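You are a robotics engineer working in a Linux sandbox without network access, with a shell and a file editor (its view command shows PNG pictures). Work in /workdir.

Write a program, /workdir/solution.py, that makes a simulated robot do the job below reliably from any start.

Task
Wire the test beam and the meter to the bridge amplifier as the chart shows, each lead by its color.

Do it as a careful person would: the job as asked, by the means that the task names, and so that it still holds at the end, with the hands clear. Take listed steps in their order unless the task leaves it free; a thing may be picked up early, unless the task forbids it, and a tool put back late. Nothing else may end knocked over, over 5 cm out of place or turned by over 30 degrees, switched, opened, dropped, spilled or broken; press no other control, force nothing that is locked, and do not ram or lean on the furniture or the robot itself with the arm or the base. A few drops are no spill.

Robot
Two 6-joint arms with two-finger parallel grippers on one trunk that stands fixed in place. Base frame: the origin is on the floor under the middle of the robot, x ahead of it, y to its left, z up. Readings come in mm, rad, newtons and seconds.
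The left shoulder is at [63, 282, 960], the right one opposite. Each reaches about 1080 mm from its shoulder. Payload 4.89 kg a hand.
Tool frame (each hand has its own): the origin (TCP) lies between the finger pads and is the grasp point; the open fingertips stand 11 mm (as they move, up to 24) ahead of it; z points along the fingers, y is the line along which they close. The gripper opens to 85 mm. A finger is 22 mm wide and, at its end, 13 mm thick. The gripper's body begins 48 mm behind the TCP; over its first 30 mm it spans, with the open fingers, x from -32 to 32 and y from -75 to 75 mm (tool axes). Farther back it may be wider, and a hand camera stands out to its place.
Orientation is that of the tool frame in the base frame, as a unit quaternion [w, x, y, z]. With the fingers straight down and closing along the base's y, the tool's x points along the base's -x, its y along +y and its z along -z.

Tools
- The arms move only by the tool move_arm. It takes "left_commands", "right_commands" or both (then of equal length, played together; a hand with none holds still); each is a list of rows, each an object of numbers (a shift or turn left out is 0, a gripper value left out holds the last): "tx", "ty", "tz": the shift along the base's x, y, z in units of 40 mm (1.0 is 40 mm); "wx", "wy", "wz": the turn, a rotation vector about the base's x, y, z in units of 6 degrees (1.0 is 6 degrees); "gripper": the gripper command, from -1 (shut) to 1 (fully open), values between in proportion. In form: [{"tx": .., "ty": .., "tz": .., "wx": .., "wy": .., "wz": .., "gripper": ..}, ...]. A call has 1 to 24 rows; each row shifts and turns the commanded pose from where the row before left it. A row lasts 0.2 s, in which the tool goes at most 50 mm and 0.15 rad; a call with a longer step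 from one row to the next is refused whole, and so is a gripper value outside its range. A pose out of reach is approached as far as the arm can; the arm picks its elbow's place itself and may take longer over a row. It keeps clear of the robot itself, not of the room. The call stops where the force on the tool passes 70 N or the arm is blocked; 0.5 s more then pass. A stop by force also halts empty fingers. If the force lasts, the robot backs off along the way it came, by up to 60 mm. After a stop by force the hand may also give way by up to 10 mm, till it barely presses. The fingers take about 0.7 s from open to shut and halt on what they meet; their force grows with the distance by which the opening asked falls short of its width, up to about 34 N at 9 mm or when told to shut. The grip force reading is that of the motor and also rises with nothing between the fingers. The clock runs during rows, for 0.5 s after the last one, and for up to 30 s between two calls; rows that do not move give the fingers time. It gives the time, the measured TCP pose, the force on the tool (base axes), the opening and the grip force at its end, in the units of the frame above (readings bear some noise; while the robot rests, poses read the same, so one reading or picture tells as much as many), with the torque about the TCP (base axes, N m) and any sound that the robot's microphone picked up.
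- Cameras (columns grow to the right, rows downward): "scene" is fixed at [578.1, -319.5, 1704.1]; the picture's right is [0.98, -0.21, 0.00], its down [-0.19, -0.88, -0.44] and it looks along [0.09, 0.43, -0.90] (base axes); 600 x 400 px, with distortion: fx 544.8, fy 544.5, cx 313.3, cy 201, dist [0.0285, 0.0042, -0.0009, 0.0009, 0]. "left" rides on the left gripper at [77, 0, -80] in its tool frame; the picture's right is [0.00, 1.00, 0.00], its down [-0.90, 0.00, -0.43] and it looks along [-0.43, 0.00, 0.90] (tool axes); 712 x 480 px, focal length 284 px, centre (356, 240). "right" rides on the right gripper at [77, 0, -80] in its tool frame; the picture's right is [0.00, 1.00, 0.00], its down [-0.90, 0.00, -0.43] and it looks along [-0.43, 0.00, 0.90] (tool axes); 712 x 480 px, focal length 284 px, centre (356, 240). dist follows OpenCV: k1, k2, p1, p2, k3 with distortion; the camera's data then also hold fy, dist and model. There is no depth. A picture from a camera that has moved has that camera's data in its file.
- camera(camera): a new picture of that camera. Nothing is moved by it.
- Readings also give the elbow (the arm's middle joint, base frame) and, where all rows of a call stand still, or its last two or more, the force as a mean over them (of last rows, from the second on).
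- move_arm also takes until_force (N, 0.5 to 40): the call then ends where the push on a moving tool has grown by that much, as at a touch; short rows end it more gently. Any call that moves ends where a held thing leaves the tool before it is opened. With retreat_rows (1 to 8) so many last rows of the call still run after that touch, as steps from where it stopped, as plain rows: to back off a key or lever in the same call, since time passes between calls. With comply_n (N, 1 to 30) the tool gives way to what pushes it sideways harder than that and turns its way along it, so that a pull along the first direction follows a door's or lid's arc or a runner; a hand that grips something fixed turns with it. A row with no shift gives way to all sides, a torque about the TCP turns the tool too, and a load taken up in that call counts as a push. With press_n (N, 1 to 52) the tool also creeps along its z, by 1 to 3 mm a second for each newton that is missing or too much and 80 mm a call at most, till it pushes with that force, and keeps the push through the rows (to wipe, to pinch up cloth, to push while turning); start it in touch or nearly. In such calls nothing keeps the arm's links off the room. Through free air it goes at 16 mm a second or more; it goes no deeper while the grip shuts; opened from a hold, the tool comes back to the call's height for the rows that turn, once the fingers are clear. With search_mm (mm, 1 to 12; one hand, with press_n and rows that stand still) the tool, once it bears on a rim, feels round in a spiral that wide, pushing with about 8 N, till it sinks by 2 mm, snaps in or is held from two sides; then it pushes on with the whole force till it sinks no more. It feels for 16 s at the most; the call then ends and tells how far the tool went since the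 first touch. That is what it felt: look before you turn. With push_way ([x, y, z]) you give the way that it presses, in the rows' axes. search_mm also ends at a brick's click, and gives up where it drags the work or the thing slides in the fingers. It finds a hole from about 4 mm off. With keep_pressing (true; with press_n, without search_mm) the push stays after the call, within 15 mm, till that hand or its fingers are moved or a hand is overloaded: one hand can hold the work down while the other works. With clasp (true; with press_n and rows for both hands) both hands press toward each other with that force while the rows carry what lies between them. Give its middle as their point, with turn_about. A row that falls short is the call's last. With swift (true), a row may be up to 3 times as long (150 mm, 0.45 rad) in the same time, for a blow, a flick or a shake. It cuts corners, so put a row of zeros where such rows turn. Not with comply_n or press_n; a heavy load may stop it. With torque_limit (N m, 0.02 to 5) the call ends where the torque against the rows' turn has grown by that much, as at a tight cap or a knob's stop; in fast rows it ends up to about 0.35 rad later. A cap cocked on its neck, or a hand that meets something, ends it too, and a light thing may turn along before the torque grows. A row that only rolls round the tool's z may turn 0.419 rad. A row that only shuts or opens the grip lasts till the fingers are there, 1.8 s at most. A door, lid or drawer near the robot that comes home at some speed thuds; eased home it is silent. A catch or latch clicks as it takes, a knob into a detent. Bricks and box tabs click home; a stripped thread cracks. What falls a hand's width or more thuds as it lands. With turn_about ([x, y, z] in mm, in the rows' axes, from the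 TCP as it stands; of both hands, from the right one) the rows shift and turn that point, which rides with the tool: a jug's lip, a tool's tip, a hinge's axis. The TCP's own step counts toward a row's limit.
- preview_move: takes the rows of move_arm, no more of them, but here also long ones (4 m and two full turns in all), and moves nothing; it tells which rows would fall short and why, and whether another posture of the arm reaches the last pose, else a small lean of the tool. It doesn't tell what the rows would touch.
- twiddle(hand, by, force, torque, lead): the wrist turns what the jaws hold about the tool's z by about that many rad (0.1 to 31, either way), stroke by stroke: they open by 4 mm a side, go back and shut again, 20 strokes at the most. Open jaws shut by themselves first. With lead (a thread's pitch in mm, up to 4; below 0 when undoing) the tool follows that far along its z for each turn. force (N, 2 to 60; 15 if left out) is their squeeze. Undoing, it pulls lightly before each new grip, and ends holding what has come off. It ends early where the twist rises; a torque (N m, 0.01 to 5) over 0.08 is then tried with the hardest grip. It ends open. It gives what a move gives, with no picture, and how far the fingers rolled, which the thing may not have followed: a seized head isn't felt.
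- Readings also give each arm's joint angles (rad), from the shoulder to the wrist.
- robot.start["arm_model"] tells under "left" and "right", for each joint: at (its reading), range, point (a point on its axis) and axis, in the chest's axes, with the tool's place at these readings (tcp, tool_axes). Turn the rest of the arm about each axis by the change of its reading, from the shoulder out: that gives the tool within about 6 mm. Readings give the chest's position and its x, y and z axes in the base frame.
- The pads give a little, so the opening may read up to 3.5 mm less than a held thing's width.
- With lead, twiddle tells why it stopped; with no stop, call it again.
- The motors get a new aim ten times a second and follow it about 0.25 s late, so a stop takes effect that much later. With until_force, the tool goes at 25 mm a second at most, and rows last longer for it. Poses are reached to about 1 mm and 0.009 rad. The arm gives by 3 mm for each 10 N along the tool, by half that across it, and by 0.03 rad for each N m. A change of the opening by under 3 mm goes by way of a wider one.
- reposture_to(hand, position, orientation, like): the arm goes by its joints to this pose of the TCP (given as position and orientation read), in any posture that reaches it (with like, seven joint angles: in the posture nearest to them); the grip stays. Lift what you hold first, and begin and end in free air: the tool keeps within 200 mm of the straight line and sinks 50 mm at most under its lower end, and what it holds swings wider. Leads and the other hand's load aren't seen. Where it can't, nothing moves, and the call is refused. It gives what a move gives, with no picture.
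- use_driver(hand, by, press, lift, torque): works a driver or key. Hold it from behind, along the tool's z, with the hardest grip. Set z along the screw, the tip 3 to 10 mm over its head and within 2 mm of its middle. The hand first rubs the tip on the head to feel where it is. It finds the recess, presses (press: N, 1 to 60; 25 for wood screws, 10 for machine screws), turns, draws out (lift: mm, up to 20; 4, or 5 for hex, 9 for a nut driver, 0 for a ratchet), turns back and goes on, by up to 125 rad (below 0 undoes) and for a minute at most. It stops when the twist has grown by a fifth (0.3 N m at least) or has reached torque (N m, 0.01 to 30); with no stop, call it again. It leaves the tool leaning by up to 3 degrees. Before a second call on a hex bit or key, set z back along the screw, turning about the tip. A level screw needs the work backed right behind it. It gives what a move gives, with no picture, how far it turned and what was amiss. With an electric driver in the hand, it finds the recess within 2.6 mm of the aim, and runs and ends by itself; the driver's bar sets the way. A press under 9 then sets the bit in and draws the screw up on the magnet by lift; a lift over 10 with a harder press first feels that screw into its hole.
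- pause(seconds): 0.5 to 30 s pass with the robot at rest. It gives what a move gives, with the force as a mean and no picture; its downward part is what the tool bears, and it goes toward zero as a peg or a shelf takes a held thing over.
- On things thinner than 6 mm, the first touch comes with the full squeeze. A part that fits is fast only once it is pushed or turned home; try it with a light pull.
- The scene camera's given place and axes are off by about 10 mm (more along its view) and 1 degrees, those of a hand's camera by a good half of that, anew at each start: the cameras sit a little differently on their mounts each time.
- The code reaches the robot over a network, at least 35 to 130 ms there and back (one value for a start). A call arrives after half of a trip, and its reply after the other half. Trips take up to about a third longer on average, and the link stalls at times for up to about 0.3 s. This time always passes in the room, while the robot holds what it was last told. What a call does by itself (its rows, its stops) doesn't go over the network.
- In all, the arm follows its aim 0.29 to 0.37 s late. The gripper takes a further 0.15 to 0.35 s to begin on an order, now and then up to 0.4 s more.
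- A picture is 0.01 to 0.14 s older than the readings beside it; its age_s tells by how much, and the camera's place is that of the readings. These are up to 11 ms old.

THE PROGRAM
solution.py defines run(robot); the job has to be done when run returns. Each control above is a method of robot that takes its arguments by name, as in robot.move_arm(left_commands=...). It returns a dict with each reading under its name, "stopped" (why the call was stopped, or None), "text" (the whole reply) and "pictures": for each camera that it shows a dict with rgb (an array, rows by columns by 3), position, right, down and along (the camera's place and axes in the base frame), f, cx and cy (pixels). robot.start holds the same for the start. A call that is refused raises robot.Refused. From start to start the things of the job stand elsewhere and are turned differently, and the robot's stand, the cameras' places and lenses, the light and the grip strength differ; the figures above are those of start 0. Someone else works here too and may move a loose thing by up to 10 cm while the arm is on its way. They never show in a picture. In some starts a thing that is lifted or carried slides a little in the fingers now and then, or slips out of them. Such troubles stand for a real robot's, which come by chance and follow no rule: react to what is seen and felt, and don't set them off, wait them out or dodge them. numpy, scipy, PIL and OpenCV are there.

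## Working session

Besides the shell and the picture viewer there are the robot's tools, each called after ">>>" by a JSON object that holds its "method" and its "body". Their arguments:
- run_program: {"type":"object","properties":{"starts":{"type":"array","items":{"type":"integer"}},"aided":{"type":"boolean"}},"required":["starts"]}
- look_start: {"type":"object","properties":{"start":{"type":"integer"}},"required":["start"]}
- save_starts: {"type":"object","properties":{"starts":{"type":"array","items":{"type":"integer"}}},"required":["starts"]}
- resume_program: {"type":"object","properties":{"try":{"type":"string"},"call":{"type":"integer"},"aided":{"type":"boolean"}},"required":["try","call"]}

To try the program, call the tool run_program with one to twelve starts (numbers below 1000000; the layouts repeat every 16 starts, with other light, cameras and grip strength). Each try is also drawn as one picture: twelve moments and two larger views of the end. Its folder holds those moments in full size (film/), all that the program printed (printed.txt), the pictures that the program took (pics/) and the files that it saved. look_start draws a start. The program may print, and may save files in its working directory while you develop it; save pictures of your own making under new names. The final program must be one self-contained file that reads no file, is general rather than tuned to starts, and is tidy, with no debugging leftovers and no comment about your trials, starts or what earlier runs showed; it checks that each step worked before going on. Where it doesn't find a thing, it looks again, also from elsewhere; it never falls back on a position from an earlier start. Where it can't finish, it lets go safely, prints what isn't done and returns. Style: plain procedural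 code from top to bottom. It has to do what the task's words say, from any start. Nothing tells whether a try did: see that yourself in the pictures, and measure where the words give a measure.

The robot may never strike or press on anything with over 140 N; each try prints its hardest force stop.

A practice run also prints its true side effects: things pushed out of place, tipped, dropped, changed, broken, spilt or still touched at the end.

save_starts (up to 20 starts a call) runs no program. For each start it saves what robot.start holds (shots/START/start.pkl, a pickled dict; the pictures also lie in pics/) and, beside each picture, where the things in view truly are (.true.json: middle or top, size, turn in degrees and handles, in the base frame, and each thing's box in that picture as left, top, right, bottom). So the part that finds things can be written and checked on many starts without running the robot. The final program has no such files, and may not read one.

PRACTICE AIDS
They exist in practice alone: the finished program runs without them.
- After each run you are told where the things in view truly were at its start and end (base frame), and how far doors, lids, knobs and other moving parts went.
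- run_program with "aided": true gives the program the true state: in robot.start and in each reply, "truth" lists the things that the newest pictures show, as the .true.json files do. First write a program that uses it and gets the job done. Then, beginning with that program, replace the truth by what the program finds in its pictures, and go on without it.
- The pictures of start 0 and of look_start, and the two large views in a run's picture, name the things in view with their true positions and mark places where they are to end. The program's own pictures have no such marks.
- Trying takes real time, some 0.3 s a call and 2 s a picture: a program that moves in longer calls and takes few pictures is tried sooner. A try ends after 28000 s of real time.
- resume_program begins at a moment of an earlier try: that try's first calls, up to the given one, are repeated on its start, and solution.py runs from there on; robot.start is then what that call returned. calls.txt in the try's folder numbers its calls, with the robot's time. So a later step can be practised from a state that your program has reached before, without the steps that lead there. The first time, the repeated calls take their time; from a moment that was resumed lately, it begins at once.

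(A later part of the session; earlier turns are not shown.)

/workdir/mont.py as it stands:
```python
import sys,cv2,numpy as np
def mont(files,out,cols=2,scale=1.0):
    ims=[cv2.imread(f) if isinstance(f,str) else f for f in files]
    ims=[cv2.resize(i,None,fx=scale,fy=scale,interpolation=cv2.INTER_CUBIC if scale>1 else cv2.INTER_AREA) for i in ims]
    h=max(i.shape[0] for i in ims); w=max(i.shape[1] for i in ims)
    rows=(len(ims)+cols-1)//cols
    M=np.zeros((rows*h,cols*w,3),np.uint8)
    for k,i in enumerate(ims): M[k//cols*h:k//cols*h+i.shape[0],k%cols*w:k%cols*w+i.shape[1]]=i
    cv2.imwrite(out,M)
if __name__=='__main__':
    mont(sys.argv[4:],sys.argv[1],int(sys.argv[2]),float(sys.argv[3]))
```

View /workdir/v/m.png

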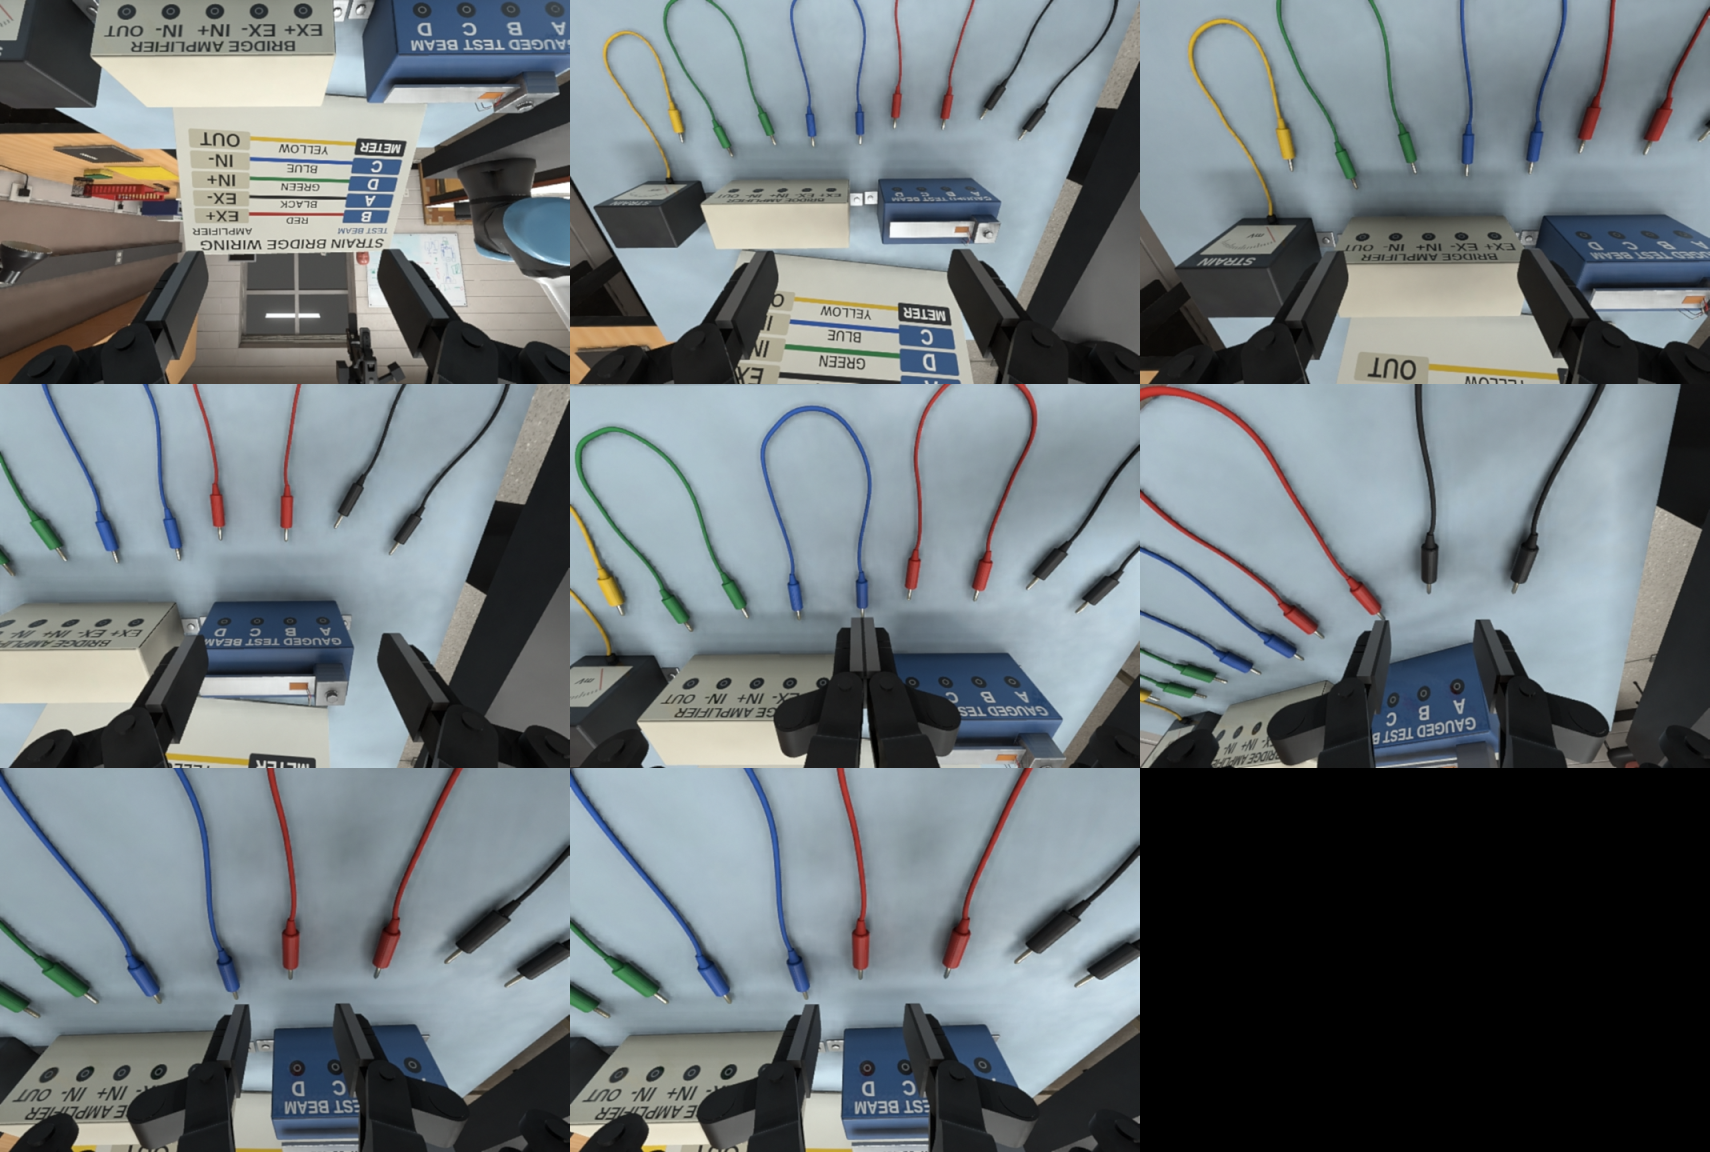

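```bash
cd /workdir && cat runs/004_start0/calls.txt | cut -c1-200 | head -50; ls runs/004_start0/pics; cat runs/004_start0/printed.txt | cut -c1-250 | head -60; cat sm.py
```

```text
1 2.3 s move_arm
2 4.3 s move_arm
3 7.4 s move_arm
4 8.9 s move_arm
5 9.9 s move_arm
6 10.8 s move_arm
7 11.7 s move_arm
8 12.7 s move_arm
9 13.6 s move_arm
10 14.5 s move_arm
11 16.0 s move_arm
12 17.1 s pause
13 17.2 s camera
14 18.2 s move_arm
15 19.7 s move_arm
16 21.1 s move_arm
17 22.0 s move_arm
18 22.9 s move_arm
19 23.8 s move_arm
20 24.8 s move_arm
21 25.7 s move_arm
22 26.8 s pause
23 26.9 s camera
24 27.1 s camera
25 28.6 s move_arm
26 30.1 s move_arm
27 31.7 s move_arm
28 33.2 s move_arm
29 33.3 s camera
30 33.4 s camera
31 35.0 s move_arm
32 36.5 s move_arm
33 38.0 s move_arm
34 39.6 s move_arm
35 39.7 s camera
36 39.9 s camera
37 41.4 s move_arm
38 42.9 s move_arm
39 44.5 s move_arm
40 46.0 s move_arm
41 46.1 s camera
42 46.2 s camera
43 47.8 s move_arm
44 49.3 s move_arm
45 49.5 s camera
46 49.6 s camera
47 51.2 s move_arm
48 52.7 s move_arm
49 54.2 s move_arm
50 55.7 s move_arm
000_left.json
000_left.png
000_right.json
000_right.png
000_scene.json
000_scene.png
015_right.json
015_right.png
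027_right.json
027_right.png
028_left.json
028_left.png
034_right.json
034_right.png
035_left.json
035_left.png
041_right.json
041_right.png
042_left.json
042_left.png
048_right.json
048_right.png
049_left.json
049_left.png
053_right.json
053_right.png
054_left.json
054_left.png
062_right.json
062_right.png
063_left.json
063_left.png
067_right.json
067_right.png
068_left.json
068_left.png
070_right.json
070_right.png
goto left [ 400  150 1050] err [ 0.6  0.8 -0.1] [ 0.11 -0.23  0.  ] t 2.3 F [0.8, -0.5, 0.8] gap 85.2 0.0
goto left [440  30 830] err [-0.8  0.7 -0.4] [0.   0.31 0.  ] t 4.3 F [-0.1, 0.5, 0.5] gap 85.2 0.0
goto right [630  50 950] err [-1.4  0.6  1.2] [-0.16  0.16  0.  ] t 7.4 F [0.8, 0.4, 0.9] gap 13.1 0.2
goto right [602.3  -8.3 817.1] err [ 0.4 -0.3 -1.1] [ 0.27 -0.2   0.04] t 8.9 F [0.1, 0.4, 0.9] gap 26.0 0.0
goto right [602.3  -8.3 771.1] err [ 1.1 -0.3 -0.9] [-0.06  0.4  -0.07] t 9.9 F [0.2, 0.1, 0.5] gap 26.0 0.0
goto right [602.3  -8.3 767.1] err [-0.2  0.3  0.1] [-0.26 -0.14 -0.12] t 10.8 F [0.4, 0.2, -0.1] gap 26.0 0.1
goto right [602.3  -8.3 767.1] err [-0.5 -0.8 -0.1] [ 0.29 -0.35 -0.08] t 11.7 F [-0.2, -0.3, 0.1] gap 26.0 0.1
goto right [602.3  -8.3 767.1] err [-0.5 -0.8 -0.3] [-0.02  0.26 -0.15] t 12.7 F [0.0, 0.0, 0.0] gap 26.0 0.0
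goto right [602.3  -8.3 767.1] err [ 1.2  1.3 -0.4] [-0.23 -0.2   0.39] t 13.6 F [-0.1, 0.6, -0.3] gap 26.0 0.1
goto right [602.3  -8.3 767.1] err [ 0.5 -0.5  0.9] [ 0.33  0.18 -0.18] t 14.5 F [-0.3, -0.4, -0.4] gap 26.0 0.0
grip t 16.0 p [602.8, -8.8, 768.0] F [-0.1, -0.6, -1.1] T [-0.02, -0.01, 0.01] gap 12.9 33.7 stop None []
 t 17.1 p [602.8, -8.8, 768.0] F [0.1, 0.2, 0.5] T [0.0, -0.02, -0.04] gap 12.9 33.7 stop None []
goto right [602.3  -8.3 807.1] err [1.  0.7 0.9] [-0.26 -0.14 -0.12] t 18.2 F [-0.7, 0.5, 0.0] gap 12.9 33.9
[  0.          40.72802246 -21.5       ]
goto right [687.   49.9 805.4] err [-0.3  0.1  0.8] [ 0.45 -0.19  0.22] t 19.7 F [0.7, -1.2, -0.4] gap 12.9 34.1
goto left [560  50 820] err [-1.2 -1.7 -0.6] [-0.19 -0.07  0.16] t 21.1 F [0.5, 0.8, -0.4] gap 85.2 0.1
goto right [687.   60.9 805.4] err [-1.3  0.2 -0.5] [-0.06  0.01 -0.08] t 22.0 F [-0.1, 0.0, 0.1] gap 12.9 34.0
goto right [687.   60.9 805.4] err [-0.1 -0.6 -0.6] [-0.06  0.01 -0.08] t 22.9 F [-0.5, 0.8, 0.5] gap 12.9 33.6
goto right [687.   60.9 805.4] err [-0.1 -0.5 -0.6] [-0.06  0.01 -0.08] t 23.8 F [-0.6, 0.0, -0.7] gap 12.9 33.3
goto right [687.   60.9 805.4] err [-0.3  0.6  0.4] [-0.06  0.01 -0.08] t 24.8 F [-0.3, 0.2, -0.5] gap 12.9 33.7
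goto right [687.   60.9 805.4] err [-0.3  0.6  0.4] [-0.06  0.01 -0.08] t 25.7 F [0.6, -0.9, 0.1] gap 12.9 34.0
 t 26.8 p [686.7, 61.5, 805.8] F [0.8, 0.7, -0.8] T [0.0, 0.0, 0.0] gap 12.9 33.6 stop None []
in0 t 28.6 p [687.1, 62.4, 805.6] F [0.5, -0.1, 0.0] T [0.01, 0.0, 0.02] gap 12.9 33.5 stop None []
in1 t 30.1 p [687.5, 64.5, 804.6] F [-0.5, -0.6, -0.2] T [-0.01, 0.03, 0.03] gap 12.9 33.8 stop None []
in2 t 31.7 p [687.0, 65.1, 804.9] F [-1.1, -3.9, 0.5] T [-0.04, 0.07, 0.02] gap 12.9 34.0 stop None []
in3 t 33.2 p [686.7, 66.2, 805.7] F [-0.6, -8.3, 2.6] T [-0.08, 0.04, 0.06] gap 12.9 33.5 stop None []
in4 t 35.0 p [686.3, 69.6, 806.4] F [-1.8, -4.0, 2.6] T [0.0, 0.05, 0.05] gap 12.9 33.9 stop None []
in5 t 36.5 p [686.5, 71.6, 806.2] F [-3.5, -2.0, 2.2] T [0.01, 0.11, 0.13] gap 12.9 33.1 stop None []
in6 t 38.0 p [686.5, 73.6, 806.3] F [-3.6, -3.9, 2.6] T [0.05, 0.11, 0.16] gap 12.9 33.3 stop None []
in7 t 39.6 p [686.6, 74.4, 806.3] F [-3.7, -6.0, 3.5] T [0.02, 0.07, 0.17] gap 12.9 33.6 stop None []
in8 t 41.4 p [686.7, 75.4, 806.5] F [-5.1, -8.3, 3.2] T [-0.05, 0.11, 0.19] gap 12.9 33.5 stop None []
in9 t 42.9 p [686.7, 76.3, 805.8] F [-6.0, -11.0, 4.0] T [-0.17, 0.11, 0.2] gap 12.9 33.5 stop None []
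in10 t 44.5 p [686.6, 79.4, 805.6] F [-5.8, -11.5, 3.6] T [-0.19, 0.13, 0.22] gap 12.9 33.7 stop None ['heard: snap']
in11 t 46.0 p [686.4, 80.5, 805.8] F [-3.6, -12.0, 2.9] T [-0.2, 0.1, 0.1] gap 12.9 33.6 stop None []
in12 t 47.8 p [686.4, 80.6, 805.9] F [-4.8, -16.5, 2.8] T [-0.3, 0.1, 0.16] gap 12.9 33.7 stop None []
in13 t 49.3 p [686.7, 81.3, 806.1] F [-7.2, -20.8, 3.6] T [-0.37, 0.11, 0.15] gap 12.9 33.8 stop None []
out0 t 51.2 p [686.7, 81.3, 806.0] F [-6.5, -20.3, 3.2] T [-0.43, 0.13, 0.18] gap 12.9 33.5 stop None []
out1 t 52.7 p [686.7, 81.2, 805.9] F [-6.0, -14.4, 2.3] T [-0.33, 0.15, 0.15] gap 12.9 33.8 stop None []
out2 t 54.2 p [686.7, 81.2, 805.9] F [-5.8, -14.7, 2.3] T [-0.35, 0.16, 0.17] gap 12.9 33.9 stop None []
out3 t 55.7 p [686.8, 81.1, 805.8] F [-6.1, -9.5, 3.7] T [-0.17, 0.16, 0.22] gap 12.9 33.6 stop None []
out4 t 57.3 p [686.6, 81.1, 805.8] F [-5.0, -8.4, 1.5] T [-0.19, 0.09, 0.14] gap 12.9 33.3 stop None []
grip t 59.4 p [686.6, 81.1, 806.1] F [-0.1, 0.3, -0.6] T [0.01, 0.02, -0.03] gap 23.7 0.1 stop None []
goto right [687.   54.9 865.4] err [ 1.1  1.7 -2.2] [ 0.61 -0.13 -0.26] t 60.9 F [-0.4, 0.3, -0.1] gap 23.7 0.1
goto right [ 650 -100  950] err [1.3 2.  0.8] [-0.05 -0.23 -0.12] t 64.9 F [-0.9, -0.5, -0.1] gap 85.4 0.1
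[{'name': 'red plug', 'centre': [529.0, -27.0, 747.0], 'size': [13.0, 13.0, 48.0], 'yaw': 52.0, 'tilt': 90, 'foot_top_z': [739.0, 754.0]}, {'name': 'red plug', 'centre': [686.0, 97.0, 785.0], 'size': [13.0, 13.0, 48.0], 'yaw': 0.0, 'tilt': 91, 'foot_
import sys,pickle,cv2,numpy as np
from mont import mont
# sm.py run out cols scale idx[:x0,y0,x1,y1] ...
sh=pickle.load(open(sys.argv[1]+'/shots.pkl','rb')); ims=[]
for a in sys.argv[5:]:
    i,*b=a.split(':'); im=sh[int(i)]['pic']['rgb'][::-1,::-1,::-1] if sh[int(i)]['cam']!='scene' else sh[int(i)]['pic']['rgb'][...,::-1]
    if b: x0,y0,x1,y1=map(int,b[0].split(',')); im=im[y0:y1,x0:x1]
    ims.append((255*(im/255.)**.7).astype(np.uint8))
mont(ims,sys.argv[2],int(sys.argv[3]),float(sys.argv[4]))
```

```bash
cd /workdir && python3 -c "
import cv2
from mont import mont
fs=['015','027','034','048','053','067']
ims=[cv2.imread('runs/004_start0/pics/%s_right.png'%f)[130:400,220:490] for f in fs]
mont(ims,'v/m.png',3,2.2)
"
```

```text
(no output)
```

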